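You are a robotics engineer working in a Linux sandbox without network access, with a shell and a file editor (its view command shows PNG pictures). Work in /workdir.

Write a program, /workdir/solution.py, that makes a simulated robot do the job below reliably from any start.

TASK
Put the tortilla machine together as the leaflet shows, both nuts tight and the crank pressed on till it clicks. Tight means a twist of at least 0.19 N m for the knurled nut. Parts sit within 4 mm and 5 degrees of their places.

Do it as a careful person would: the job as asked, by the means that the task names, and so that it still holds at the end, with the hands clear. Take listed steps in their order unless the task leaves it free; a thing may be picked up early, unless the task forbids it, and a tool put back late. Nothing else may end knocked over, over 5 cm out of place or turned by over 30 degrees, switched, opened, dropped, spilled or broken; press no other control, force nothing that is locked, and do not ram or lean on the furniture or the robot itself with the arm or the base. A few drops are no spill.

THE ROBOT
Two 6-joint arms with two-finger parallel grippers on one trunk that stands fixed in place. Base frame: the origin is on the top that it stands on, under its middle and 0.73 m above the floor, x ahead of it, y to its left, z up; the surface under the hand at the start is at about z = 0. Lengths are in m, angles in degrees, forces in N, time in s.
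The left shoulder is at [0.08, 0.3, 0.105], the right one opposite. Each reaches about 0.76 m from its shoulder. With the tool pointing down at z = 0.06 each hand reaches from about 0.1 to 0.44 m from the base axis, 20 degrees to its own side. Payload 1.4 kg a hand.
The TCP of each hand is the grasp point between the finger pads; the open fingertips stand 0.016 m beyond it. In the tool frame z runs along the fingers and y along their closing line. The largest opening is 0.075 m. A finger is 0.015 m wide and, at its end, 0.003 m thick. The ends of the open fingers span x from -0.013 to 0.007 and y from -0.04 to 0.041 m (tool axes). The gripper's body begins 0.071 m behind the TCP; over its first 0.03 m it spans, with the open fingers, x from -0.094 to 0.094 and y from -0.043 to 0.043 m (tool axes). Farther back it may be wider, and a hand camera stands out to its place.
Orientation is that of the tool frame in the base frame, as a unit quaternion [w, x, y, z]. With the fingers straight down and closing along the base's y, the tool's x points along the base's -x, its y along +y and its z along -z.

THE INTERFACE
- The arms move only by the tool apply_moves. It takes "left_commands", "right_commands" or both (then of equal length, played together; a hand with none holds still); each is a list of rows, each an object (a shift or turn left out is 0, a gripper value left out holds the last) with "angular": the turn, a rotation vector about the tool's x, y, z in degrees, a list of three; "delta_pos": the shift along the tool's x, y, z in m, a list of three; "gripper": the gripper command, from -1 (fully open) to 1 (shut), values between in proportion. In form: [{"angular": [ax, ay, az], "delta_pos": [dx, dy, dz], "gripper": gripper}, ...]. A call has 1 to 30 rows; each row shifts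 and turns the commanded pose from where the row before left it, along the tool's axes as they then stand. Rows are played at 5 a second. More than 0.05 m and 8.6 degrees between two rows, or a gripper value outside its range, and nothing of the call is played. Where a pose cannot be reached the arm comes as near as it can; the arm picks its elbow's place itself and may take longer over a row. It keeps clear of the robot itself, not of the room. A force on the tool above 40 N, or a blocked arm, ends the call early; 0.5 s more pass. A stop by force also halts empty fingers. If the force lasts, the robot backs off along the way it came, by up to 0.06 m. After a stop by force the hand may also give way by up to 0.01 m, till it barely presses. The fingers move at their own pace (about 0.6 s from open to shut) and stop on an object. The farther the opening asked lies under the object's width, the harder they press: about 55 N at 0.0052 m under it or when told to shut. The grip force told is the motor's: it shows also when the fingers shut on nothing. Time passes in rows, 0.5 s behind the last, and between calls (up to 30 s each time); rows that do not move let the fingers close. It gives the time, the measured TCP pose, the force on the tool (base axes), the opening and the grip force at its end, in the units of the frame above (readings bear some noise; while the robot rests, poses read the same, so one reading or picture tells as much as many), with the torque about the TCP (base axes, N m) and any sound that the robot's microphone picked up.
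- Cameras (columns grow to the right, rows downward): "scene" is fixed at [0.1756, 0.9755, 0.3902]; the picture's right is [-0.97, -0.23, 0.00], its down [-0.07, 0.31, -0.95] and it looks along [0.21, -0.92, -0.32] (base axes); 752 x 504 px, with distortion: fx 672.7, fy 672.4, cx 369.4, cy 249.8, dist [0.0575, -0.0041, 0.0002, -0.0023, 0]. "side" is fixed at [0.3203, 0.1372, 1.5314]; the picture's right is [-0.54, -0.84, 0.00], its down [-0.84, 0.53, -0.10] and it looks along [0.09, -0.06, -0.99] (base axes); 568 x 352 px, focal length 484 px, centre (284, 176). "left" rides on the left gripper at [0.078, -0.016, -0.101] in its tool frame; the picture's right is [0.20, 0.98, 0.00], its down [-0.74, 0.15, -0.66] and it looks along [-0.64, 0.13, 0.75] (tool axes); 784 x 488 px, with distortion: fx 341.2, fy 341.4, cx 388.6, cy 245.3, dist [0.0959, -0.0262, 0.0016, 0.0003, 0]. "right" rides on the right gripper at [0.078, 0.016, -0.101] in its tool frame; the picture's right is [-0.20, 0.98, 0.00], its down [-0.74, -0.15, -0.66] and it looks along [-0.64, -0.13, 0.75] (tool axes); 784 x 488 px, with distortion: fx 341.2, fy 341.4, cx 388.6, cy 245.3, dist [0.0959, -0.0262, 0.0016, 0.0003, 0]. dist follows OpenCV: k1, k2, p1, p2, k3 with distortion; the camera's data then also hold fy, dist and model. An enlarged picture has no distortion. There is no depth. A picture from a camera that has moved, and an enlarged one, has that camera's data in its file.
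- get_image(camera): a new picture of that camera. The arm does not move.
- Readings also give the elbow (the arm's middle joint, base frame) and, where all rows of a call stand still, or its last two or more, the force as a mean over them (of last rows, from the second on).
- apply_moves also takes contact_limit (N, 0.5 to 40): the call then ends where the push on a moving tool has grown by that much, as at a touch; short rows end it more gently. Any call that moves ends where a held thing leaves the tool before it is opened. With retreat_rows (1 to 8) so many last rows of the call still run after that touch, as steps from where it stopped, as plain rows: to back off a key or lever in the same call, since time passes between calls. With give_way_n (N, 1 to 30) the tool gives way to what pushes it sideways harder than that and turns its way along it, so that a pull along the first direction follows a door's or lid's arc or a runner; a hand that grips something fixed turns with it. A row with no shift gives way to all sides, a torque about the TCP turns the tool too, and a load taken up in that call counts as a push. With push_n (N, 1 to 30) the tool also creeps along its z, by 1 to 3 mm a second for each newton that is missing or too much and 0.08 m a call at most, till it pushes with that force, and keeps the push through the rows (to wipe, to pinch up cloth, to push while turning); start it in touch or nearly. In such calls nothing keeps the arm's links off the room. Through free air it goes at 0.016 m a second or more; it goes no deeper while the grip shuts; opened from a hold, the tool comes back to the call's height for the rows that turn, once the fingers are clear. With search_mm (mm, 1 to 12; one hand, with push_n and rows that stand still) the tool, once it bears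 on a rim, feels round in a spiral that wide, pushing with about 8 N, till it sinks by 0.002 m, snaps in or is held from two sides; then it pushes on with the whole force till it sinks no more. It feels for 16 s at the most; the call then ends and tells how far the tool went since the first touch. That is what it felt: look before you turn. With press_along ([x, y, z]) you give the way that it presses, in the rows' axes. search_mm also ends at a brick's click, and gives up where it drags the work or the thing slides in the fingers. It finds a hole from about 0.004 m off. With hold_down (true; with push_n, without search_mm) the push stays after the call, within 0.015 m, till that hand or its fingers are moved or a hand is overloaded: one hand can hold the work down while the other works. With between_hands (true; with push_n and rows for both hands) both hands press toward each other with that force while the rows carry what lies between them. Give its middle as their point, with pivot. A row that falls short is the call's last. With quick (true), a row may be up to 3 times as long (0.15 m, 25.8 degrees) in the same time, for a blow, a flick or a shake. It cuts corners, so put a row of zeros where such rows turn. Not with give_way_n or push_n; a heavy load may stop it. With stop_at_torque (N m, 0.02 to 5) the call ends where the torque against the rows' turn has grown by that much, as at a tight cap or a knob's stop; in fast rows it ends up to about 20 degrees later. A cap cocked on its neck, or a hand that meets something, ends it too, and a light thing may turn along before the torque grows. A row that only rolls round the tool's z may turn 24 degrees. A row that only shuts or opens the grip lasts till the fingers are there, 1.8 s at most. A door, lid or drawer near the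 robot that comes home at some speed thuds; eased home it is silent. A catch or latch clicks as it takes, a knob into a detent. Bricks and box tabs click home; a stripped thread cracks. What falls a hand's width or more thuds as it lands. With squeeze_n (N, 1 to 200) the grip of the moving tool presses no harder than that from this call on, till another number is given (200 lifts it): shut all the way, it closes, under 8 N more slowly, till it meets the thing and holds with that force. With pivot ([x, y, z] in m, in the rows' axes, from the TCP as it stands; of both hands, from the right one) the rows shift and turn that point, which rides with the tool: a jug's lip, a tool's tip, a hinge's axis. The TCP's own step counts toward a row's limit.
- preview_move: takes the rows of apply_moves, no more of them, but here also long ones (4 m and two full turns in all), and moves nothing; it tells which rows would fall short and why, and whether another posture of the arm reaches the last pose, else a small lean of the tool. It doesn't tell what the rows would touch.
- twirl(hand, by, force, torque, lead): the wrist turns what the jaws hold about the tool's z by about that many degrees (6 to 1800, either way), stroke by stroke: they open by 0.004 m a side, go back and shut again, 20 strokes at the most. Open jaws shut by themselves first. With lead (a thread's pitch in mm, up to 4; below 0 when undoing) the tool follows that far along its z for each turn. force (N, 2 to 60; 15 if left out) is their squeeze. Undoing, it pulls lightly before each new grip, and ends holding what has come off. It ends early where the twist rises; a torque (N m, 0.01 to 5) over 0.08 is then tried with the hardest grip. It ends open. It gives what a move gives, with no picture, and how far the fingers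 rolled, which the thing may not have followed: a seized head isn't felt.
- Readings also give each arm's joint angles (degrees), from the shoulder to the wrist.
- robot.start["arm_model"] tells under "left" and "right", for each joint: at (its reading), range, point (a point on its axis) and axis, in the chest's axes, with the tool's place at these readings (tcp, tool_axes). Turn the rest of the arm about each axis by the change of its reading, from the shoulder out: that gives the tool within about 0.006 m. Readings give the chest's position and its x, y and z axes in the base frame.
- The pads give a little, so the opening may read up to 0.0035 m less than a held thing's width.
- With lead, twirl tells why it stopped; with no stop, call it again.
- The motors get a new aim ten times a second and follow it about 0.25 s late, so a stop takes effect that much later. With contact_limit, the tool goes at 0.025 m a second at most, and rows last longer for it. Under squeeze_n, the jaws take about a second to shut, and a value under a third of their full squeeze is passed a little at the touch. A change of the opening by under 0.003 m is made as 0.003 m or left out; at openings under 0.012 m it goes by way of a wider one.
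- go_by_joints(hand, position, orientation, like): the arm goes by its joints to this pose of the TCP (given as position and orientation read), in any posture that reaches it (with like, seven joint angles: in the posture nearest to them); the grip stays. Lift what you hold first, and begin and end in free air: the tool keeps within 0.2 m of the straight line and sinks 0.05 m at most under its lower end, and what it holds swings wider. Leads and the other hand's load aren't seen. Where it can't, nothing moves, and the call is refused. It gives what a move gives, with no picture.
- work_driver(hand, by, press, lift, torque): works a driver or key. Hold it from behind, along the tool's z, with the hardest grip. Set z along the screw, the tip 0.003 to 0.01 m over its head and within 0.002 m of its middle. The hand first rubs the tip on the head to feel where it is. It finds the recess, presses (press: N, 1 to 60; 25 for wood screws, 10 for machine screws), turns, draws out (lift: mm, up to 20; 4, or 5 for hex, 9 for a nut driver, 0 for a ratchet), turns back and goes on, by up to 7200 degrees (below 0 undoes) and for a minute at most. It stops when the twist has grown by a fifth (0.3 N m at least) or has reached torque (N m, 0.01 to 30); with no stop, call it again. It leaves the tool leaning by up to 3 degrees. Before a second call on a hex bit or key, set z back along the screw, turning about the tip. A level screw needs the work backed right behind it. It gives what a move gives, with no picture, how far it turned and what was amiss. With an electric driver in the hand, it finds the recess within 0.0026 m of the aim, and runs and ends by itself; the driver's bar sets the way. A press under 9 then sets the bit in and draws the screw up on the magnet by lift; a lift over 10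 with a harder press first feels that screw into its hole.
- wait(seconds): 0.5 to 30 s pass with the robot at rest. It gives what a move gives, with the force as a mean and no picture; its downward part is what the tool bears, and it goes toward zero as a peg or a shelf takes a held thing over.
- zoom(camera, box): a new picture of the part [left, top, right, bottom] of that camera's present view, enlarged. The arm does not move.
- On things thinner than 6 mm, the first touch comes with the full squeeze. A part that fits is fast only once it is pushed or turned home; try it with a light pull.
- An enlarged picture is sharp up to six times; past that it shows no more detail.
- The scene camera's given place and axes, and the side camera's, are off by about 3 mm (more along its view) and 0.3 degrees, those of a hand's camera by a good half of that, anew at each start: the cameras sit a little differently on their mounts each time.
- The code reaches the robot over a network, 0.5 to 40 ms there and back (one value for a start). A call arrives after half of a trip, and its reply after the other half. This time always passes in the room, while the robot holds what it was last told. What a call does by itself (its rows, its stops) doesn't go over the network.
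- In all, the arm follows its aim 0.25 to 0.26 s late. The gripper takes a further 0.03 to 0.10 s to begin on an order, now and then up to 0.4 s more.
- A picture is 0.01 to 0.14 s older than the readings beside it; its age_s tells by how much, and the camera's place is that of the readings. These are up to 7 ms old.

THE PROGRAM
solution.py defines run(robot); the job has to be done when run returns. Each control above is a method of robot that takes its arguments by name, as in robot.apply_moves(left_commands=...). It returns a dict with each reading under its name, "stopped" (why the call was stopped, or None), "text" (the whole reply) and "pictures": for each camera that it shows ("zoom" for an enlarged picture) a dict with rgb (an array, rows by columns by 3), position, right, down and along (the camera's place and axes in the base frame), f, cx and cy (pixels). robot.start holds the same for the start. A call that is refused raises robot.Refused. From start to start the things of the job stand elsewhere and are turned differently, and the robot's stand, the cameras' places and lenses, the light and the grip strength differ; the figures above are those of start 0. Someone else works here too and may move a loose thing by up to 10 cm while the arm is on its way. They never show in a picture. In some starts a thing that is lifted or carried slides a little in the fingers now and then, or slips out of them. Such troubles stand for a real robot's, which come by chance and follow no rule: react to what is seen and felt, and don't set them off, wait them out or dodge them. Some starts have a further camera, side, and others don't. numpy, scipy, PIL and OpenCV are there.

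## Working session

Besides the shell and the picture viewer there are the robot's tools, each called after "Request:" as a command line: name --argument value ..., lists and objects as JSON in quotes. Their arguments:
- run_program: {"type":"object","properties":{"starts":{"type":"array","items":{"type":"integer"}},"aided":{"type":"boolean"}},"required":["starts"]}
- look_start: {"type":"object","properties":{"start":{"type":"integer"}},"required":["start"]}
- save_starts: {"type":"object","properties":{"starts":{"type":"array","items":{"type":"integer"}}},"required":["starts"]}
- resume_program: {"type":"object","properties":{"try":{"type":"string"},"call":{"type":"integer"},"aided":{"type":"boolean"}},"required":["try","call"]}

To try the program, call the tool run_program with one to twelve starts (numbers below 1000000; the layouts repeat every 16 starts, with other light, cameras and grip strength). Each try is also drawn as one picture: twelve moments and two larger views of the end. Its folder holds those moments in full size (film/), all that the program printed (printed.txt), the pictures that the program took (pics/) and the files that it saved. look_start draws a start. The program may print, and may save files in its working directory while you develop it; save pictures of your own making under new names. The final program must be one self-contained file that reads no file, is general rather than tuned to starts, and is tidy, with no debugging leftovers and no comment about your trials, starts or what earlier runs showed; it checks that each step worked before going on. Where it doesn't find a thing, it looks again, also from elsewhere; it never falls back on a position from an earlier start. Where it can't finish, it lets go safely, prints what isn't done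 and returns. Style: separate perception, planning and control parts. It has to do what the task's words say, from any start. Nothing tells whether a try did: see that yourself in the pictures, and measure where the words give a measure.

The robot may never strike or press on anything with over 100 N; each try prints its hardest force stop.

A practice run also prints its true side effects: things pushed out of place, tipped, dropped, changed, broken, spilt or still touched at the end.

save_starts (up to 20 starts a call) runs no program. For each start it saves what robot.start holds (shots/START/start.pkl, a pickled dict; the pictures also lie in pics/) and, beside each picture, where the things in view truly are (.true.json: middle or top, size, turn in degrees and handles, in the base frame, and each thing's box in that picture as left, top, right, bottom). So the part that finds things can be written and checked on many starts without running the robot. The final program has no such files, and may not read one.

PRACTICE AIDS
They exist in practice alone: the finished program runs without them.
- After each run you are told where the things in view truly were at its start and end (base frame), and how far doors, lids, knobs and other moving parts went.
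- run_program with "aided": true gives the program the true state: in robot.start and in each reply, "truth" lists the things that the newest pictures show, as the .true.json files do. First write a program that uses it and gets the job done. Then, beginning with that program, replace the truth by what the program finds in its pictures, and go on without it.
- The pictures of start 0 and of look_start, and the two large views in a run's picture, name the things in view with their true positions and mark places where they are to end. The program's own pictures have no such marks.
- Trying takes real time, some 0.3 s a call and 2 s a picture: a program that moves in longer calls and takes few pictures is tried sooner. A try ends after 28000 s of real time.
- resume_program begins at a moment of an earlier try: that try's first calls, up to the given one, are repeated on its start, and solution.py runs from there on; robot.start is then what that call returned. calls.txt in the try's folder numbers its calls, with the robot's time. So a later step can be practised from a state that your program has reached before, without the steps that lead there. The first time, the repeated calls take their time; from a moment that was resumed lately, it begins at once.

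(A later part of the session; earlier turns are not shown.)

```bash
cd /workdir && sed -n 380,680p src/i_job.py
```

```text
        return self.tool.joints_at(leaned(self.tool, start @ shift(z=-22 * MM), start[0, :3, 3], 12)[0])

    def play(self, opening, poses, **options):
        rows = self.hands.rows(self.hand, self.tool.joints_at(poses), quick=True)
        return self.hands.send(self.hand, [self.hands.finger_row(opening), *rows, {}], quick=True, **options)

    def reached(self):
        """The number of the arc's angle that the hand has got to."""
        return np.argmin([gap(self.tool.pose, there)[1] for there in self.poses(self.arc)])

    def turn(self):
        """Grips the nut and turns it briskly; tells whether it seemed to have got snug."""
        return self.play(0.0, self.poses(self.arc[1:]), **({"stop_at_torque": self.SNUG} if self.sense > 0 else {}))

    def pull(self):
        """Twists the nut held slowly, in rows that only turn about its axis; tells whether it held out as tight."""
        self.hands.relax(self.hand)
        axis, room = shift(*self.nut.pose[:2, 3]), self.arc[self.reached()] - self.arc[-1]
        poses = [axis @ turn(z=-angle) @ inverse(axis) @ self.tool.pose for angle in range(2, np.clip(room, 3, 32))]
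        rows = self.hands.rows(self.hand, self.tool.joints_at(np.array(poses)))
        return self.hands.send(self.hand, rows, stop_at_torque=self.TIGHT)

    def pull_tight(self):
        """Grips the nut and pulls until it has held out twice; tells whether it came to that."""
        self.hands.set_fingers(self.hand, 0.0)
        return (self.pull() or self.pull()) and self.pull()

    def swing_back(self, lowest):
        """Lets go of the nut and goes back over it to the start of the arc."""
        done = self.arc[self.reached()::-1]
        self.nut.place[2, 3] = max(self.nut.place[2, 3] - self.sense * self.PITCH * np.ptp(done) / 360, lowest)
        self.play(self.opening, np.vstack([self.poses(done[:1], 4 * MM), self.poses(done[::2], 7 * MM),
                                           *(self.poses(done[-1:], rise * MM) for rise in (7, 3.5, 1))]))
        self.hands.resume_from_reading(self.hand, 0.4)


def misfit(bars, places):
    """How far the hopper's pins would at best be off the holes of the bars, were these at those places."""
    holes = np.array([[-40, 0, 26.7], [40, 0, 26.7]]) * MM
    pins, lies = (np.vstack([carry(place, holes) for place in poses]) for poses in ([bar.home for bar in bars], places))
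    return np.linalg.norm((carry(level_fit(pins, lies), pins) - lies)[:, :2], axis=1).max()


def mismatch(kind, place, wanted):
    """How far the farthest corner of a part is from where it is wanted."""
    corners = kind.shape.corners
    return np.linalg.norm(carry(nearest_twin(kind, place, wanted), corners) - carry(wanted, corners), axis=1).max()


# =============================================================================
# Control: the leaflet's steps
# =============================================================================

class Job(Worker):
    """Puts the machine together step by step, and tries a step again when it goes wrong."""

    ASKEW, PIN_PLAY, TRIES = spread(0.5, 1, 0.1, 0.2, 0.05, 2), 1.0 * MM, 8

    def __init__(self, robot):
        super().__init__(robot)
        self.seats, self.unseen = leaflet(), None

    def spare_part(self, seat):
        """The part, not yet built in, that is easiest to bring to a seat."""
        used = [other.part for other in self.seats]
        if all(thing in used for thing in self.world.all(seat.kind)):
            self.search(self.sight.last_seen.get(seat.kind, self.frame.pose[:3, 3]))
        things = [thing for thing in self.world.all(seat.kind) if thing not in used]
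        if not things:
            raise Trouble(f"no {seat.name} is to be seen")
        things = [thing for thing in things if gap(self.frame.pose @ seat.place, thing.pose)[0] < 30 * MM] or things
        grasps = [choose_grasp(self.world, thing, seat) for thing in things]
        return min(zip((np.inf if grasp is None else grasp.cost for grasp in grasps), things), key=first)

    def sits(self, thing, seat):
        """Whether a part has got into its seat, or on from there toward its home."""
        place = inverse(seat.offset()) @ self.world.between(self.frame, thing)[0]
        if thing.kind is CRANK:
            place = nearest_twin(WHITE, place, seat.place)
        start = pose(seat.way_out * seat.early[1] * (seat.way_out[2] < 1)) @ seat.place
        off = min(mismatch(thing.kind, place, blend(start, seat.home, share)) for share in np.linspace(0, 1, 30))
        return off < 2 * seat.play + 0.5 * MM

    def fit(self, seat):
        cost, thing = self.spare_part(seat)
        if not self.sits(thing, seat):
            if cost > 9 and seat.kind is not GUARD:
                self.bring(thing, lay_by(self.world, thing))
            if not (self.bring(thing, seat)
                    or self.look_again(thing) and (self.bring(thing, seat) or self.hand_over(thing, seat))):
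                raise Lost(thing, "cannot be gripped where it seems to lie")
        if not self.sits(thing, seat):
            self.look_again(thing)
        if not self.sits(thing, seat):
            raise Trouble(f"the {seat.name} does not sit right")
        seat.part = thing

    def straighten(self, seat, aside):
        """Sets a loose bar straight on its wall, that far to the side, by pinching each end where it should lie."""
        bar, hands = seat.part, self.hands
        wanted = shift((seat.lie() - seat.home)[0, 3], aside) @ seat.home @ inverse(seat.lie()) @ bar.place
        there = seat.only(seat.home, wanted, EZ)
        for end in np.array([-41, 41, -41]) * wanted[0, 0]:
            grasp = self.approach(bar, there, list(pinches((end, 0, 22.8), EY, 18, 3.5)))
            if grasp is None:
                return
            hands.glide(grasp.hand, self.frame.pose @ wanted @ grasp.grip.place, 4 * MM)
            self.look(grasp.hand, bar)
            hands.settle(grasp.hand, self.frame.pose @ wanted @ grasp.grip.place, 0.3 * MM)
            hands.set_fingers(grasp.hand, 0.0)
            self.let_go(grasp.hand, bar, grasp.grip)
            self.world.reset(bar, wanted, self.ASKEW, self.frame)

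    def screw_down(self, seat, bar):
        """Runs a nut down its stud until it is tight, and looks from two sides how the bar then lies."""
        nut, strokes, snug = seat.part, Strokes(self.hands, seat.part, 1), False
        self.go(strokes.hand, strokes.above(), strokes.opening)
        for count in range(30):
            low = (nut.place - seat.home)[2, 3] < 2.2 * MM
            if count % 3 == 0 or low and not snug:
                self.world.loosen(bar, self.ASKEW / 4)
                self.confirm(strokes.hand, nut, spread(1, 1, 2, 2, 2, 0.1))
                self.world.loosen(nut, spread(0.05, 0.05, 0.6, 0.1, 0.1, 0.01))
            if count == 0:
                self.hands.glide(strokes.hand, strokes.poses(strokes.arc[:1], MM)[0], 5 * MM)
            if snug and strokes.pull_tight():
                break
            snug = not snug and strokes.turn() and low
            strokes.swing_back(seat.home[2, 3])
        else:
            raise Trouble("the nut does not get tight")
        self.let_go(strokes.hand, nut, strokes.grip)
        self.world.loosen(bar, self.ASKEW / 4)
        self.look(strokes.hand, bar, 6 * self.ASKEW)
        for share in (0.5, 1.0):
            self.move(strokes.hand, strokes.above(share))
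            self.look(strokes.hand, bar)

    def slacken(self, seat):
        """Undoes a nut by about a turn."""
        strokes = Strokes(self.hands, seat.part, -1)
        self.go(strokes.hand, strokes.above(), strokes.opening)
        self.confirm(strokes.hand, seat.part, spread(1, 1, 2, 2, 2, 0.1))
        self.hands.glide(strokes.hand, strokes.poses(strokes.arc[:1], MM)[0], 5 * MM)
        for _ in range(2):
            strokes.turn()
            strokes.swing_back(seat.home[2, 3])
        self.withdraw(strokes.hand)

    def tighten(self, seat):
        """Tightens a nut, with its bar lying so that the hopper's pins will find their holes."""
        bars = sorted((other for other in self.seats if other.kind is BAR), key=lambda bar: gap(bar.home, seat.home)[0])
        fixed = any(other.done for other in self.seats if other.kind is NUT)
        for corrections_left in (2, 1, 0):
            self.screw_down(seat, bars[0].part)
            own, others = ((bar.lie() - bar.home)[1, 3] for bar in bars)
            places = [bars[0].lie(), bars[1].lie() if fixed else shift(y=own) @ bars[1].home]
            if misfit(bars, places) < self.PIN_PLAY / np.sqrt(seat.tries) or not corrections_left:
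                return
            self.slacken(seat)
            self.straighten(bars[0], np.clip(others, -0.7 * MM, 0.7 * MM))

    def push(self, seat, point, direction):
        """Pushes a part against the stop at its home, with the shut fingers on a point (mm) of it."""
        thing, hands = seat.part, self.hands
        home = seat.only(seat.home, pose(seat.home[:3, 3], thing.place[:3, :3]), -direction)
        grasp = self.approach(thing, home, pokes(thing.kind, point, direction))
        if grasp is None:
            raise Trouble(f"there is no room to push the {seat.name}")
        hand, tool, way = grasp.hand, self.world.tools[grasp.hand], self.frame.pose[:3, :3] @ direction
        start = thing.pose @ grasp.grip.place
        length = (home.pose(self.frame, grasp.variant) - thing.pose)[:3, 3] @ way
        hands.settle(hand, pose(-4 * MM * way) @ start, MM, 1)
        for depth in np.linspace(0, length + 6 * MM, 2 + int(abs(length) / (5 * MM))):
            hands.glide(hand, pose(depth * way) @ start, 2.5 * MM, pressing=True)
            if depth - (tool.pose - start)[:3, 3] @ way > 4 * MM:
                break
        hands.relax(hand)
        pushed = pose(direction * ((tool.pose - start)[:3, 3] @ way)) @ thing.place
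        self.world.reset(thing, upright(pushed, seat.home[2, 3]), spread(2, 2, 0.2, 0.2, 0.2, 1.5), self.frame)
        hands.glide(hand, pose(-5 * MM * way) @ tool.pose, 4 * MM)
        self.withdraw(hand)
        self.confirm(hand, thing, spread(5, 5, 0.3, 0.3, 0.3, 3))
        if (seat.home - thing.place)[:3, 3] @ direction > 2.2 * MM:
            raise Trouble(f"the {seat.name} is not yet at its stop")

    def step(self, seat):
        if seat.part is None:
            self.fit(seat)
        if seat.kind is NUT:
            self.tighten(seat)
        elif seat.kind is SLIDE:
            self.push(seat, (-61.8, 0, 17), EX)

    def lose(self, thing):
        self.sight.forget(thing)
        for seat in self.seats:
            if seat.part is thing:
                seat.part, seat.done = None, False

    def free_hand(self, seat=None):
        """Gets rid of the part in the hand: at its seat once more, the next time at a lay-by, at last by feel alone."""
        grasp = self.grasp
        thing = grasp and self.world.load(grasp.hand)
        if thing is None:
            return
        if grasp.held_at(self.hands.set_fingers(grasp.hand, 0.0)):
            grasp.failures += 1
            place, put = self.way_to_leave(thing, seat if grasp.failures == 1 else None)
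            if grasp.failures <= 2:
                self.leave(thing, place, put)
                return
            self.go(grasp.hand, self.world.tools[grasp.hand].joints_at(self.goal(thing, place, put, place.stops[0])))
            self.lower(thing, place, put, place.stops[0], 0.0)
            self.let_go(grasp.hand, thing, grasp.grip)
        self.hands.bear(grasp.hand)
        if seat and seat.kind is thing.kind and gap(seat.pose(self.frame, grasp.variant), thing.pose)[0] < 40 * MM:
            self.world.reset(thing, seat.offset() @ seat.place @ grasp.variant, World.FLOOR, self.frame)
            self.unseen = thing
        else:
            self.lose(thing)

    def way_to_leave(self, thing, seat):
        """The seat, or else a lay-by, that the part held can be brought to, and how."""
        put = seat and seat.kind is thing.kind and choose_put(self.world, thing, seat, self.grasp)
        if put:
            return seat, put
        self.shunned.add((self.grasp.hand, self.grasp.grip))
        stand = self.sight.stand(thing.kind) if self.grasp.failures <= 2 else None
        for rest in [0, *range(len(thing.kind.rests))]:
            place, stand = lay_by(self.world, thing, stand, rest), None
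            put = choose_put(self.world, thing, place, self.grasp)
            if put is not None:
                return place, put
        raise Trouble(f"there is no place to set the {thing.kind.name} down")

    def attempt(self, seat):
        """Tries one step once, after clearing up what the last try left behind; late tries may brush the cloths."""
        self.setbacks, seat.tries = seat.tries, seat.tries + 1
        self.world.brush = np.clip(self.setbacks - 1, 0, 3) * 15 * MM
        try:
            self.free_hand(seat)
            if self.unseen is not None and not (self.unseen.parent is self.frame and self.look_again(self.unseen)):
                self.lose(self.unseen)
            self.unseen = None
            if seat is self.next_seat():
                self.step(seat)
                seat.done = True
        except (Trouble, np.linalg.LinAlgError) as trouble:
            print(f"{seat.name}: {trouble}")
            if isinstance(trouble, Lost) and not trouble.thing.held:
                self.unseen = trouble.thing
            elif isinstance(trouble, Jammed) and seat.kind is HOPPER and self.grasp.failures == 1:
                for other in self.seats:
                    other.done &= other.kind is not NUT

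    def next_seat(self):
        return next((seat for seat in self.seats if not seat.done), None)

    def assemble(self):
        """Works on the first step that is not done, until all are or one has been tried too often."""
        while self.next_seat() is not None and self.next_seat().tries < self.TRIES:
            self.attempt(self.next_seat())
        return self.next_seat() is None

    def inspect(self):
        """Looks at the machine from both sides and notes the parts that have left their seats."""
        for seat in self.seats:
            self.world.loosen(seat.part, spread(1, 1, 1, 0.5, 0.5, 0.5))
        for hand in HANDS:
            middle = carry(self.frame.pose, FRAME.shape.centre)
            self.go(hand, min(self.OUTLOOKS, key=lambda q: blindness(self.world, hand, q, middle)), 0.0)
            self.look(hand)
        for seat in self.seats:
            seat.done = self.sits(seat.part, seat)

    def finish(self):
        """Sets down what a hand still holds and takes both hands clear."""
        for action in [self.free_hand] * 3 + [functools.partial(self.move, hand, self.PARK) for hand in HANDS]:
            try:
                action()
            except Trouble as trouble:
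                print(trouble)

    def carry_out(self):
        """Does the whole job; returns the names of the parts that are not in place."""
        try:
            self.survey()
            if self.assemble():
                self.inspect()
        except Trouble as trouble:
            print(trouble)
        self.finish()
        return [seat.name for seat in self.seats if not seat.done]


def run(robot):
    undone = Job(robot).carry_out()
    print("Not done: " + ", ".join(undone) if undone else "The tortilla machine is put together.")
```

```bash
cd /workdir && sed -n 1,330p src/g_plan.py
```

```text
# =============================================================================
# Planning: clearance and paths
# =============================================================================

JOINT_LEVERS = np.array([5.5, 5.5, 5.5, 4.5, 4.0, 4.0]) * MM
AMPLE = 12 * MM
CAMERA = np.array([78, 0, -101]) * MM
LOOKOUTS = np.array([np.r_[yaw, reach, swing, roll] for yaw, reach, swing, roll in itertools.product(
    range(-20, 61, 10), ((-19, 110, 85), (-8, 92, 83), (8, 81, 84), (-2, 95, 68)),
    (75, 90, 105), range(-60, 61, 30))], float)


def stride(a, b):
    """About how far the hand travels between two sets of joint angles."""
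    return np.linalg.norm((a - b) * JOINT_LEVERS, axis=-1)


def skin(shape, edge_count, spot_count):
    return np.vstack([points[::max(1, len(points) // count)]
                      for points, count in ((shape.points, edge_count), (shape.spots, spot_count))])


def grown(solids, margin):
    """A shape that surrounds the solids by a margin (mm)."""
    steps = margin * np.vstack([np.eye(3), -np.eye(3)])
    return Shape([Solid((solid.corners[:, None] / MM + steps).reshape(-1, 3)) for solid in solids], spacing=0.1)


FINGERS = skin(Shape(gripper_shape(0.02).solids[1:4]), 130, 50) + [0, 0.01, 0]
CARRIAGE = skin(Shape([box((-94, 10), (-23, 0), (-71, -49))]), 36, 1)
HAND_BODY = Shape([box((-94, 10), (-43, 43), (-78, -49)), box((-95, -15), (-29, 29), (-166, -78)),
                   box((72, 98), (-31, 31), (-124, -95)), box((-15, 72), (-14, 14), (-135, -108))])
PALM = skin(HAND_BODY, 260, 160)
WRIST_BODY = Shape([box((-30, 74), (-35, 35), (-35, 38)), turned(2, [(-30, 30), (96, 30)], centre=(74, 0))])
WRIST_PARTS = skin(WRIST_BODY, 70, 110)
FOREARM_BODY = Shape([box((0, 245), (-32, 32), (28, 92))], spacing=0.1)
FOREARM_END = skin(Shape([box((150, 245), (-32, 32), (28, 92))]), 30, 20)

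TRUNK = Shape([turned(2, [(0, 60), (50, 60), (108, 44)], sides=12),
               tapered([((-22, 22), (-22, 22), 108), ((-190, -146), (-22, 22), 450)])], spacing=0.1)
ARM_FOOT = Shape([turned(2, [(0, 62), (160, 62)], sides=12)], spacing=0.1)
RACK_ROOM = [(grown([solid], 10), np.ptp(solid.corners[:, 2]) > 0.1)
             for solid in RACK.shape.solids if solid.corners[:, 0].min() < -0.25]


@functools.lru_cache(maxsize=None)
def finger_room(millimetres):
    return grown(gripper_at(millimetres).solids, 2)


def hand_points(opening):
    """Points on the gripper in the tool's axes, and the extra room that each is given."""
    jaw = np.vstack([FINGERS, CARRIAGE]) - [0, opening / 2, 0]
    margins = np.r_[np.zeros(len(FINGERS)), np.full(len(CARRIAGE), 3 * MM)]
    return np.vstack([jaw, jaw * [1, -1, 1], PALM]), np.r_[margins, margins, np.full(len(PALM), 3 * MM)]


def overreach(points):
    """How far points stand out toward the back of the table, where the leaflet leans."""
    return np.max(points[:, 0] - 0.51 - 0.3 * points[:, 2])


class Space:
    """Tells how much room a hand, and what it holds, has among the known things.

    The cloths on the rack yield, so they count as hanging back by as much as the hand may brush them.
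    """

    def __init__(self, world, hand, load=None, without=(), alone=False):
        self.tool = world.tools[hand]
        self.load = np.zeros((0, 3)) if load is None else carry(load.place, skin(load.kind.shape, 300, 100))
        things = [(thing.kind.shape, thing.pose) for thing in world.things
                  if thing is not load and thing not in without]
        things += [(TRUNK, np.eye(4))] + [(ARM_FOOT, shift(*arm_base(name)[:2])) for name in HANDS]
        if world.rack is not None:
            things += [(shape, shift(x=world.brush, z=world.brush) @ world.rack if soft else world.rack)
                       for shape, soft in RACK_ROOM]
        self.things = [(shape, inverse(place), carry(place, shape.centre)) for shape, place in things]
        self.other = world.tools[other_hand(hand)]
        if not alone:
            self.add_other_arm(self.other.q, self.other.opening)

    def add_other_arm(self, q, opening):
        frames = arm_frames(self.other.hand, self.other.true_joints(q))
        _, elbow, bend, _, _ = pose(self.other.offset) @ np.array(frames)
        parts = [(FOREARM_BODY, elbow), (WRIST_BODY, bend), (HAND_BODY, self.other.pose_at(q)),
                 (finger_room(round(opening / MM)), self.other.pose_at(q))]
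        self.things += [(shape, inverse(place), carry(place, shape.centre)) for shape, place in parts]

    def points(self, q, opening):
        frames = arm_frames(self.tool.hand, self.tool.true_joints(q))
        points, margins = hand_points(opening)
        points = np.vstack([carry(frames[-1] @ self.tool.place, np.vstack([points, self.load])),
                            carry(frames[2], WRIST_PARTS), carry(frames[1], FOREARM_END)]) + self.tool.offset
        return points, np.r_[margins, np.zeros(len(self.load)), np.full(len(WRIST_PARTS) + len(FOREARM_END), 3 * MM)]

    def room(self, q, opening, enough=-1.0):
        """The least clearance, up to AMPLE; the search ends once it is under enough."""
        points, margins = self.points(q, opening)
        least = min(AMPLE, np.min(points[:, 2] - margins))
        low, high = points.min(axis=0), points.max(axis=0)
        for shape, back, middle in self.things:
            if least < enough:
                break
            if np.linalg.norm(middle - np.clip(middle, low, high)) < shape.radius + AMPLE:
                local = carry(back, points)
                near = np.all(np.abs(local - shape.centre) < shape.half_size + least + 5 * MM, axis=1)
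                if near.any():
                    least = min(least, np.min(-shape.depth(local[near]) - margins[near]))
        return least

    def overreach(self, q):
        return overreach(self.points(q, 0.04)[0])

    def roomy(self, q):
        """Whether the hand, with its fingers shut, is well clear of everything."""
        return self.overreach(q) < 0 and self.room(q, 0.0, AMPLE) >= AMPLE

    def waypoints(self, start, goal):
        """Postures above the ends, and then at random ever wider about the way."""
        ends = self.tool.pose_at(start), self.tool.pose_at(goal)
        yield from self.tool.joints_at(np.array([shift(z=rise) @ end for rise in (0.04, 0.09) for end in ends]))
        for size in np.linspace(0.4, 2.5, 500):
            share = np.clip(DICE.uniform(-0.3, 1.3), 0, 1)
            yield start + share * (goal - start) + size * DICE.normal((0, -9, -3, -3, 0, 0), (9, 10, 12, 12, 7, 14))

    def path(self, start, goal, opening):
        """Joint angles to pass through from start to goal: two trees grow from the ends until they meet."""
        ends = [(q, self.room(q, opening) - MM) for q in (start, goal)]
        farthest = max(self.overreach(start), self.overreach(goal), 0) + 12 * MM

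        def free(q):
            need = min(AMPLE - MM, *(room + 0.2 * stride(q, end) for end, room in ends))
            return self.room(q, opening, need) >= need and self.overreach(q) < farthest

        def steps(a, b):
            return np.linspace(a, b, 2 + int(stride(a, b) / (7 * MM)))[1:]

        def grow(tree, target):
            route = min(tree, key=lambda route: stride(route[-1], target))
            way = steps(route[-1], target)
            reached = len(list(itertools.takewhile(free, way)))
            if reached == len(way) or reached > 2:
                tree.append(route + [target if reached == len(way) else way[reached * 3 // 4]])
            return reached == len(way)

        def shortened(route):
            points = [q for a, b in zip(route, route[1:]) for q in np.linspace(a, b, 3, False)] + route[-1:]
            kept = [0]
            while kept[-1] < len(points) - 1:
                kept.append(next((k for k in range(len(points) - 1, kept[-1] + 1, -1)
                                  if all(map(free, DICE.permutation(steps(points[kept[-1]], points[k]))))),
                                 kept[-1] + 1))
            return [points[k] for k in kept]

        trees = [[start]], [[goal]]
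        if all(map(free, DICE.permutation(steps(start, goal)))):
            return [goal]
        for count, target in enumerate(self.waypoints(start, goal)):
            near, far = trees[count % 2], trees[1 - count % 2]
            size = len(near)
            if slack(target) > 3:
                grow(near, target)
            if len(near) > size and grow(far, near[-1][-1]):
                return shortened(shortened(trees[1][-1] + trees[0][-1][-2::-1])[::-1])[1:]
        raise Trouble(f"no free way for the {self.tool.hand} hand")


def blindness(world, hand, q, point):
    """How poorly a point is seen from those joint angles."""
    ray = carry(inverse(world.tools[hand].pose_at(q) @ world.cameras[hand].place), point)
    return np.linalg.norm(ray) + 0.4 * np.linalg.norm(unit(ray) - unit([0, -0.3, 1]))


def viewpoints(world, point):
    """Hands and joint angles from which a point on the table is seen, the best first and all well apart."""
    eyes = []
    for hand, q in sorted(itertools.product(HANDS, LOOKOUTS),
                          key=lambda view: blindness(world, *view, point * [1, 1, 0]) + DICE.uniform(0, 0.03)):
        eye = carry(world.tools[hand].pose_at(q), CAMERA)
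        if all(np.linalg.norm(eye - other) > 0.08 for other in eyes) and Space(world, hand, alone=True).roomy(q):
            eyes.append(eye)
            yield hand, q


def visibility(world, hand, q, thing):
    """How much of a thing's edges a hand's camera would see from those joint angles, and how large."""
    tools = {name: tool.pose_at(q if name == hand else tool.q) for name, tool in world.tools.items()}
    camera = tools[hand] @ world.cameras[hand].place
    points = carry(thing.pose, skin(thing.kind.shape, 80, 1))
    rays = carry(inverse(camera), points)
    shown = np.all(np.abs(rays[:, :2]) < rays[:, 2:] * [0.95, 0.6], axis=1)
    covers = [(gripper_at(0 if name == hand else 30), place) for name, place in tools.items()]
    for shape, place in covers + [(other.kind.shape, other.pose) for other in world.things if other is not thing]:
        back = inverse(place)
        shown[shown] = ~shape.hides(carry(back, camera[:3, 3]), carry(back, points[shown]))
    return np.sum(1 / np.linalg.norm(rays[shown], axis=1))


def choose_lookout(world, hand, thing):
    """Joint angles from which an idle hand sees a thing well and keeps to its side of the other arm, or None."""
    side, busy, space = side_of(hand), world.tools[other_hand(hand)], Space(world, hand)
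    border = np.max(side * Space(world, busy.hand, world.load(busy.hand)).points(busy.q, busy.opening)[0][:, 1])
    scores = [visibility(world, hand, q, thing) for q in LOOKOUTS]
    for score, q in sorted(zip(scores, LOOKOUTS), key=first, reverse=True):
        if score > 0 and np.min(side * space.points(q, 0.0)[0][:, 1]) > border + 25 * MM and space.roomy(q):
            return q
    return None


# =============================================================================
# Planning: grips
# =============================================================================

class Grip:
    """The tool's pose in a part's axes, and the part's width there."""

    def __init__(self, place, width, cost):
        self.place, self.width, self.cost = place, width, cost


def pinches(point, across, width, depth, cost=0.0):
    """Grips from all sides on a point (mm), closing along a direction, the tips that far past the point."""
    across = unit(across)
    aside = unit(np.cross(across, EY if abs(across[1]) < 0.9 else EX))
    for sign, angle in itertools.product(SIDES, range(0, 360, 10)):
        axes = np.c_[aside, sign * across, np.cross(aside, sign * across)]
        yield Grip(pose(np.array(point) * MM, axes) @ turn(y=angle) @ at(2, 0, depth - 15.5), width * MM, cost)


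def round_pinches(point, axis, width, depth, cost=0.0):
    for angle in range(0, 180, 12):
        yield from pinches(point, turn(*angle * np.eye(3)[axis])[:3, 0], width, depth, cost)


def past_the_end(grips, x):
    """Grips near one end of a plate; dearer are those whose camera does not look past that end and down along it."""
    for grip in grips:
        camera = carry(grip.place, CAMERA) / MM
        grip.cost += 0 if camera[0] * np.sign(x) > 95 and camera[2] > 150 else 6
        yield grip


def clear_of_part(kind, grip, opening, room):
    points, margins = hand_points(opening)
    points = carry(grip.place, points)
    near = np.all(np.abs(points - kind.shape.centre) < kind.shape.half_size + 4 * MM, axis=1)
    return np.min(-kind.shape.depth(points[near]) - margins[near], initial=1) > room


def usable(kind, sets):
    grips = itertools.chain(*sets.get("roller" if kind in (WHITE, BLUE) else kind.name, list)())
    return [grip for grip in grips if clear_of_part(kind, grip, grip.width + 4 * MM, 0.8 * MM)]


@functools.lru_cache(maxsize=None)
def grips_of(kind):
    """The grips in which a part can be built in."""
    return usable(kind, {
        "roller": lambda: [round_pinches((0, 5, 0), 1, 46, 11), round_pinches((0, 5, 0), 1, 46, 6, 0.6)],
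        "bearing bar": lambda: [pinches((x, 0, 22.8), EY, 18, depth, abs(x) / 20 + (8 - depth) / 5)
                                for x in (0, -14, 14, -36, 36) for depth in (8, 5)],
        "nut": lambda: [round_pinches((0, 0, 10), 2, 24.8, 5)],
        "gear guard": lambda: [past_the_end(pinches((x, -4, 96.8), EY, 12, depth, (11 - depth) / 8), x)
                               for x in (-36, 36) for depth in (11, 7)],
        "hopper": lambda: [pinches((0, side * 49.55, 44), EY, 3, 9, 0.3) for side in SIDES]
        + [pinches((side * 35.4, y, 44), EX, 3, 9, abs(y) / 30) for side in SIDES for y in (0, -18, 18)],
        "lid": lambda: [round_pinches((0, 0, 29.5), 2, 25.4, 8)],
        "slide": lambda: [pinches((-59, 0, 21), EY, 38.4, 7), pinches((-59, 0, 22), EX, 5.8, 9)],
        "crank": lambda: [pinches((x, -22.8, 0), EY, 4.8, 5.5, (x - 21.5) / 5) for x in (21.5, 24)],
    })


@functools.lru_cache(maxsize=None)
def lifting_grips_of(kind):
    """The grips in which a part that has fallen over, or lies hemmed in, can at least be lifted."""
    return grips_of(kind) + usable(kind, {
        "roller": lambda: [pinches(carry(turn(y=angle), (0, 81.75, 16)), EY, 7.5, 7) for angle in range(0, 360, 30)],
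        "bearing bar": lambda: [pinches((side * 23.5, 0, 8), across, width, 4)
                                for side in SIDES for across, width in ((EX, 9.9), (EY, 11.3))]
        + [pinches((side * 41, 0, 22.8), EZ, 7.8, 5) for side in SIDES],
        "nut": lambda: [round_pinches((0, 0, 10), 2, 24.8, 2.5)],
        "gear guard": lambda: [pinches((x, -6, 96.85), EZ, 3.5, depth, (3 - depth) / 2)
                               for x in (-25, 0, 25) for depth in (3, 1.5, 0)]
        + [pinches((x, 0, z), EY, 4, 7) for x in (-47, 0, 47) for z in (6, 45, 85)],
        "hopper": lambda: [pinches((side * 40, y, 9.5), EX, 10, 1, abs(y) / 30) for side in SIDES for y in (-56, 56)],
        "lid": lambda: [pinches((0, 0, 4), EX, 66, 3)]
        + [pinches(point, EZ, 12, 9) for side in SIDES for point in ((side * 28, 0, 6), (0, side * 42, 6))],
        "crank": lambda: [round_pinches((52.2, -52, 0), 1, 20, 4)],
    })


def pokes(kind, point, direction):
    """Poses of the shut fingers, in a part's axes, whose tips push on a point (mm)."""
    aside = unit(np.cross(direction, EZ if abs(direction[2]) < 0.9 else EX))
    straight = pose(rotation=np.c_[aside, np.cross(direction, aside), direction])
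    tips, grips = hand_points(0.0)[0], []
    for slant, bearing, roll in itertools.product((20, 35, 47, 58, 68), range(0, 360, 20), range(0, 360, 30)):
        place = straight @ turn(z=bearing) @ turn(y=slant) @ turn(z=roll - bearing)
        points = carry(place, tips)
        foremost = points[(points @ direction > np.max(points[tips[:, 2] > 0] @ direction) - MM) & (tips[:, 2] > 0)]
        grip = Grip(pose(np.array(point) * MM - foremost.mean(axis=0)) @ place, 0.0, (slant / 45) ** 2)
        if clear_of_part(kind, grip, 0.0, -1.2 * MM):
            grips.append(grip)
    return grips


class Seat:
    """Where a part goes in the machine's axes, and how it gets there.

    It comes in against way_out, halts for a look at each of the stops, and is let go within the early range.
    It may be off by the play, is lined up to within the aim, and counts as in when it stops no more than short.
    The variants are the poses that count as the same, each with its cost. The seat lies where
    the parts in the bearing seats have come to lie; a part is driven on from it to its home.
    """

    def __init__(self, name, kind, place, stops, way_out=EZ, early=(0, 0), variants=None, home=(0, 0, 0), bearers=(),
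                 play=2.0, aim=1.0, short=None, nudge=(0, 0, 0), snaps=False):
        self.name, self.kind, self.place, self.bearers, self.snaps = name, kind, place, bearers, snaps
        self.play, self.aim, self.short, self.nudge = play * MM, aim * MM, (short or play) * MM, np.array(nudge) * MM
        self.stops, self.way_out, self.early = np.array(stops) * MM, np.array(way_out, float), np.array(early) * MM
        self.variants = variants or [(same, 0.0) for same in kind.same]
        self.home, self.part, self.done, self.tries = at(*home) @ place, None, False, 0

    def lie(self):
        """The pose of the part that is in this seat; of those that look the same, the one most like its home."""
        return nearest_twin(self.kind, self.part.place, self.home)
```

```bash
cd /workdir && sed -n 330,620p src/g_plan.py
```

```text
    def offset(self):
        """The level shift and turn by which the bearing parts together lie off their homes."""
        if not self.bearers or not all(seat.part for seat in self.bearers):
            return np.eye(4)
        return level_fit(np.vstack([carry(seat.home, seat.kind.shape.corners) for seat in self.bearers]),
                         np.vstack([carry(seat.lie(), seat.kind.shape.corners) for seat in self.bearers]))

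    def pose(self, frame, variant, height=0.0):
        return frame.pose @ self.offset() @ pose(self.way_out * height) @ self.place @ variant

    def only(self, place, like, way_out):
        """A seat at that place, for the part that is already here, turned the way it is."""
        return Seat(self.name, self.kind, place, (10,), way_out, variants=[(inverse(place) @ like, 0.0)],
                    bearers=self.bearers)


def leaned(tool, poses, pivots, most):
    """The poses, tipped outward about a point, or each about its own, by as little as brings them into reach."""
    pivots, out = np.broadcast_to(pivots, (len(poses), 3)), poses.copy()
    axis = unit(np.cross(pivots.mean(axis=0) - arm_base(tool.hand), EZ))
    for angle in np.linspace(most, 0, 5):
        tipped = turn(*angle * axis) @ poses
        tipped[:, :3, 3] += pivots - carry(turn(*angle * axis), pivots)
        good = slack(tool.joints_at(tipped)) > 3
        out[good] = tipped[good]
    return out


def posture_costs(tool, poses):
    """Joint angles for tool poses, and a cost for nearness to the joints' limits and for leaning."""
    q = tool.joints_at(poses)
    margin = slack(q)
    lean = np.degrees(np.arccos(np.clip(-poses[..., 2, 2], -1, 1)))
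    camera_height = (poses @ [0.097, 0, -0.095, 1])[..., 2]
    cost = (lean / 45) ** 2 + 2 * ramp(margin, 14, 2) ** 2 + 2 * ramp(q[..., 2], 45, 15) ** 2
    return q, np.where((margin > 2) & (camera_height > 12 * MM) & (lean < 85), cost, np.inf)


def flatness(poses):
    """A cost for tool poses from which the camera looks straight down, and so shows heights and tilts poorly."""
    return 1.5 * ramp(np.degrees(np.arccos(np.clip(poses[..., 2, :3] @ unit(CAMERA), -1, 1))), 28, 10)


def crowding(room, least=0.7 * MM):
    return np.inf if room < least else 3 * ramp(room, 7 * MM, 0) ** 2 + 3 * ramp(room, 2.5 * MM, 0)


class Grasp:
    """A hand and a grip with which a part can be taken and brought to a seat."""

    NEAR, BACK, LIFT, SPARE = 16 * MM, 45 * MM, 28 * MM, 14 * MM

    def __init__(self, hand, grip, variant, release, cost, meeting=None):
        self.hand, self.grip, self.variant, self.release, self.cost = hand, grip, variant, release, cost
        self.meeting, self.failures = meeting, 0

    @property
    def opening(self):
        return self.grip.width and self.grip.width + self.SPARE

    def held_at(self, opening):
        """Whether fingers that are told to shut, and stand that far apart, still hold the part."""
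        return opening > max(self.grip.width - 5 * MM, 0.3 * self.grip.width)

    def poses(self, tool, thing):
        return taking_poses(tool, thing.pose, self.grip.place[None], thing.held)[0]

    def in_part_axes(self, cov):
        """A covariance given about the tool's axes, in those of the part held."""
        return adjoint(self.grip.place) @ cov @ adjoint(self.grip.place).T


def taking_poses(tool, part, places, in_the_air):
    """For each grip, the tool's poses on the part, near it, back from it for a look, and with the part lifted."""
    points, origin, lift = (part @ places)[:, :3, 3], part[:3, 3], 0.0 if in_the_air else Grasp.LIFT
    tools = leaned(tool, part @ places, points, 6)
    return np.stack([tools, leaned(tool, tools @ shift(z=-Grasp.NEAR), origin, 4),
                     leaned(tool, tools @ shift(z=-Grasp.BACK), points, 16),
                     leaned(tool, shift(z=lift) @ tools, origin + lift * EZ, 8)], axis=1)


def taking_postures(tool, thing, grips, shunned):
    """For each grip, the joint angles of its taking poses, and a cost that does not yet count the room."""
    places = np.array([grip.place for grip in grips])
    poses = taking_poses(tool, thing.pose, places, thing.held)
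    joints, costs = posture_costs(tool, poses)
    askew = np.degrees(np.linalg.norm((poses[:, 0] - thing.pose @ places)[:, :3, 1], axis=1))
    own = [grip.cost + 3 * ((tool.hand, grip) in shunned) for grip in grips]
    return joints, own + 0.8 * askew + np.maximum(costs[:, 0], 0.5 * costs.max(axis=1))


def seating_postures(tool, frame, seat, grips, costs):
    """The grips (by number) and variants in which a hand reaches a seat, each with its cost added to the one given."""
    places, some = np.array([grip.place for grip in grips]), np.flatnonzero(np.isfinite(costs))
    for variant, extra in seat.variants:
        goals = np.array([seat.pose(frame, variant, height) for height in (0, seat.stops[0])]) @ places[some, None]
        totals = costs[some] + extra + posture_costs(tool, goals)[1].max(axis=1) + flatness(goals[:, 0])
        yield from ((total, tool.hand, k, variant) for total, k in zip(totals, some) if np.isfinite(total))


def taking_cost(space, grip, joints):
    cost = 0.0
    for q, opening in [(q, grip.width and grip.width + Grasp.SPARE) for q in joints] + [(joints[0], grip.width)]:
        cost = max(cost, crowding(space.room(q, opening, 0)))
        if cost == np.inf:
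            return cost
    return cost + ramp(max(space.overreach(q) for q in joints[[0, 3]]), 0, 0.1) * 6


def leaving_cost(space, seat, grip, tool):
    """The cost of letting go at the seat, and how far short of it that has to be."""
    best, hover = (np.inf, 0.0), space.tool.joints_at(pose(seat.way_out * seat.stops[0]) @ tool)
    if space.room(hover, grip.width, 3 * MM) < 3 * MM:
        return best
    for release in np.arange(seat.early[0], seat.early[1] + 0.1 * MM, 1.5 * MM):
        there = pose(seat.way_out * release) @ tool
        poses = np.array([there, pose(seat.way_out * 8 * MM) @ there,
                          there @ shift(z=-10 * MM), there @ shift(z=-25 * MM)])
        cost = 0.0
        for q in space.tool.joints_at(poses):
            cost = max(cost, crowding(space.room(q, grip.width + 4 * MM, 0)) if slack(q) > 0 else np.inf)
            if cost == np.inf:
                break
        best = min(best, (cost + (release - seat.early[0]) / (4 * MM), release))
        if cost < 0.4:
            break
    return best


def choose_grasp(world, thing, seat, grips=None, shunned=()):
    """The cheapest way to take a thing where it lies and bring it to a seat, or None."""
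    grips, frame = grips or grips_of(thing.kind), world.all(FRAME)[0]
    options, spaces, taking = [], {}, {}
    for hand, tool in world.tools.items():
        if thing.parent is not tool:
            spaces[hand] = Space(world, hand, without=[thing], alone=not thing.held)
            taking[hand], costs = taking_postures(tool, thing, grips, shunned)
            options += seating_postures(tool, frame, seat, grips, costs)
    best, taken, tests = Grasp(None, None, None, 0.0, np.inf), {}, 0
    for total, hand, k, variant in sorted(options, key=first):
        if total > best.cost or tests > (500 if best.hand else 2500):
            break
        if (hand, k) not in taken:
            taken[hand, k] = taking_cost(spaces[hand], grips[k], taking[hand][k])
            tests += 1
        total += taken[hand, k]
        if total < best.cost:
            extra, release = leaving_cost(Space(world, hand, without=[thing], alone=True), seat, grips[k],
                                          seat.pose(frame, variant) @ grips[k].place)
            tests += 1
            if total + extra < best.cost:
                best = Grasp(hand, grips[k], variant, release, total + extra)
    return best if best.hand else None


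def passable(options, more_cost, count=40):
    """A mixed handful of the cheaper options, as pairs of cost and grip number, that a further cost leaves possible."""
    options = sorted(options, key=lambda option: option[0] + DICE.uniform(0, 3))[:300]
    totals = ((cost + more_cost(*rest), rest[0]) for cost, _, *rest in options)
    return list(itertools.islice((total for total in totals if np.isfinite(total[0])), count))


def holding_costs(tool, meetings, grip):
    """The cost of each of a part's poses in the air for a hand that comes from its own side to hold it there."""
    poses = (meetings @ grip.place)[:, None] @ np.array([np.eye(4), shift(z=-Grasp.BACK)])
    return np.where(side_of(tool.hand) * poses[:, 0, 1, 2] < -0.2, posture_costs(tool, poses)[1].max(axis=1), np.inf)


def meeting_cost(world, thing, meeting, grips):
    """How crowded it is when both hands, each in its grip, hold a thing at that pose or draw back from it."""
    cost = 0.0
    for hand, tool in world.tools.items():
        space, other = Space(world, hand, without=[thing], alone=True), grips[other_hand(hand)]
        space.add_other_arm(space.other.joints_at(meeting @ other.place), other.width)
        poses = taking_poses(tool, meeting, grips[hand].place[None], True)[0]
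        cost += taking_cost(space, grips[hand], tool.joints_at(poses))
    return cost


def choose_relay(world, thing, seat, grips, shunned):
    """A grasp that lifts a thing, with a pose in the air from which the other hand can bring it to a seat, or None."""
    frame, finals, options = world.all(FRAME)[0], grips_of(thing.kind), []
    meetings = np.array([pose(DICE.uniform((0.22, -0.08, 0.22), (0.34, 0.08, 0.28)), axes)
                         @ pose(-thing.kind.shape.centre)
                         for axes in Rotation.from_quat(DICE.normal(size=(1200, 4))).as_matrix()])
    for hand in HANDS:
        giver, taker = world.tools[hand], world.tools[other_hand(hand)]
        here, there = (Space(world, tool.hand, without=[thing], alone=True) for tool in (giver, taker))
        joints, costs = taking_postures(giver, thing, grips, shunned)
        lifts = passable([(costs[k], hand, k) for k in np.flatnonzero(np.isfinite(costs))],
                         lambda k: taking_cost(here, grips[k], joints[k]))
        puts = lifts and passable(
            seating_postures(taker, frame, seat, finals, np.array([grip.cost for grip in finals])),
            lambda k, way: leaving_cost(there, seat, finals[k], seat.pose(frame, way) @ finals[k].place)[0])
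        gives = [(cost + holding_costs(giver, meetings, grips[k]), grips[k]) for cost, k in lifts]
        takes = [(cost + holding_costs(taker, meetings, finals[k]), finals[k]) for cost, k in puts]
        options += [(np.min(give + take), hand, meetings[np.argmin(give + take)], {hand: lift, taker.hand: final})
                    for (give, lift), (take, final) in itertools.product(gives, takes)]
    best = Grasp(None, None, None, 0.0, np.inf)
    for total, hand, meeting, pair in sorted(options, key=first)[:900]:
        if total < best.cost:
            total += meeting_cost(world, thing, meeting, pair)
        if total < best.cost:
            best = Grasp(hand, pair[hand], np.eye(4), 0.0, total, meeting)
    return best if best.hand else None


def choose_put(world, thing, seat, grasp):
    """The cheapest way to leave a thing that is already held at a seat, or None."""
    frame, tool, hold = world.all(FRAME)[0], world.tools[grasp.hand], inverse(thing.place)
    space, options = Space(world, grasp.hand, without=[thing], alone=True), []
    for variant, extra in seat.variants:
        goals = np.array([seat.pose(frame, variant, height) for height in (0, seat.stops[0])]) @ hold
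        cost = extra + posture_costs(tool, goals)[1].max()
        if np.isfinite(cost):
            extra, release = leaving_cost(space, seat, grasp.grip, goals[0])
            options.append(Grasp(grasp.hand, grasp.grip, variant, release, cost + extra))
    return min((option for option in options if np.isfinite(option.cost)), key=lambda option: option.cost, default=None)


def widest_arc(space, nut, grip):
    """The turns of a nut's pose (degrees, clockwise) over the widest arc that a hand can follow in that grip."""
    angles = np.arange(180, -180, -6)
    joints = space.tool.joints_at(np.array([nut @ turn(z=angle) @ grip.place for angle in angles]))
    good = np.array([slack(q) > 5 and space.room(q, grip.width + 6 * MM, 0) > 0.5 * MM for q in joints])
    groups = itertools.groupby(range(2 * len(angles)), lambda k: good[k % len(angles)])
    runs = [list(run) for fine, run in groups if fine]
    return 180 - 6 * np.array(max(runs, key=len, default=[])[:29])


def choose_stroke(world, nut):
    """The hand, the grip and the arc for turning a nut that stands on its stud."""
    options = []
    for hand, lean in itertools.product(HANDS, (14, 22, 30)):
        grip = Grip(at(z=12.3) @ turn(y=180 - lean) @ at(2.8, 0, -10.5), 24.8 * MM, lean / 3)
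        arc = widest_arc(Space(world, hand, without=[nut], alone=True), upright(nut.pose, nut.pose[2, 3]), grip)
        options.append((grip.cost - 6 * len(arc), hand, grip, arc))
    return min(options, key=first)[1:]


def lay_by(world, thing, stand=None, rest=0):
    """A seat where a part can be set down: its empty stand, or the bare table, best as it will lie in the machine."""
    frame, kind, spots = world.all(FRAME)[0], thing.kind, []
    if stand is not None and stand.parent is None:
        return Seat(stand.kind.name, kind, inverse(frame.pose) @ stand.pose, (42, 29), early=(4.5, 6), play=4)
    others = [(other.kind.shape, inverse(other.pose)) for other in world.things if other is not thing]
    for x, y in itertools.product(np.arange(0.15, 0.47, 0.03), np.arange(-0.2, 0.21, 0.05)):
        for yaw in range(-180, 180, 30):
            place = shift(x, y) @ turn(z=yaw) @ kind.rests[rest]
            points = carry(place, skin(kind.shape, 40, 20)) * [1, 1, 0] + [0, 0, 4 * MM]
            if all(shape.depth(carry(back, points)).max() < -18 * MM for shape, back in others):
                askew = min(gap(turn(z=yaw), same)[1] for same in kind.same) if kind is not NUT else 0
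                spots.append((inverse(frame.pose) @ place, askew / 20 + 8 * abs(x - 0.18)))
    return Seat("free spot", kind, np.eye(4), (30, 16), early=(0, 12),
                variants=sorted(spots, key=lambda spot: spot[1])[:90], play=16, aim=10)


def spins(axis, angles, cost):
    return [(turn(*angle * np.eye(3)[axis]), cost(angle)) for angle in angles]


def leaflet():
    """The seats in the leaflet's order.

    Nuts, slide and crank are first set down short of their homes. Both bars are nudged the same way
    against their studs, which spaces their holes like the hopper's pins.
    """
    rolled = spins(1, range(-180, 180, 15), lambda angle: min(abs(angle) / 6, 5))
    turned_nut = spins(2, range(0, 360, 15), lambda angle: 0.0)
    swung = spins(1, range(-30, 211, 15), lambda angle: abs(angle - 90) / 90)
    white = Seat("white roller", WHITE, at(SLOT_X, 0, AXLE_Z), (58, 31), variants=rolled)
    blue = Seat("blue roller", BLUE, at(-SLOT_X, 0, AXLE_Z), (58, 31), early=(0, 7.5), variants=rolled)
    bars = [Seat("bearing bar", BAR, at(0, side * WALL_Y, WALL_TOP - 18.9), (34, 22.5), early=(0, 4.5),
                 nudge=-3.6 * EY) for side in SIDES]
    nuts = [Seat("nut", NUT, at(0, side * WALL_Y, BAR_TOP + 6.4), (17, 7), variants=turned_nut, home=-6.4 * EZ,
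                 short=0.9) for side in SIDES[::-1]]
    guard = Seat("gear guard", GUARD, at(0, 95, 11.8), (52, 41.5), early=(12, 18), play=3)
    hopper = Seat("hopper", HOPPER, at(0, 0, BAR_TOP - 7.5), (26, 11), bearers=bars)
    lid = Seat("lid", LID, at(0, 0, BAR_TOP + 37.4), (21, 10), bearers=[hopper])
    slide = Seat("slide", SLIDE, at(-50, 0, 11.8), (80, 68), way_out=(-1, 0, 0.12), early=(0, 12),
                 home=46.2 * EX, play=3.5)
    crank = Seat("crank", CRANK, at(SLOT_X, -88, AXLE_Z), (30, 17), way_out=-EY, variants=swung, home=2 * EY,
                 bearers=[white], play=3.5, aim=0.6, snaps=True)
    return [white, blue, *bars, *nuts, guard, hopper, lid, slide, crank]
```

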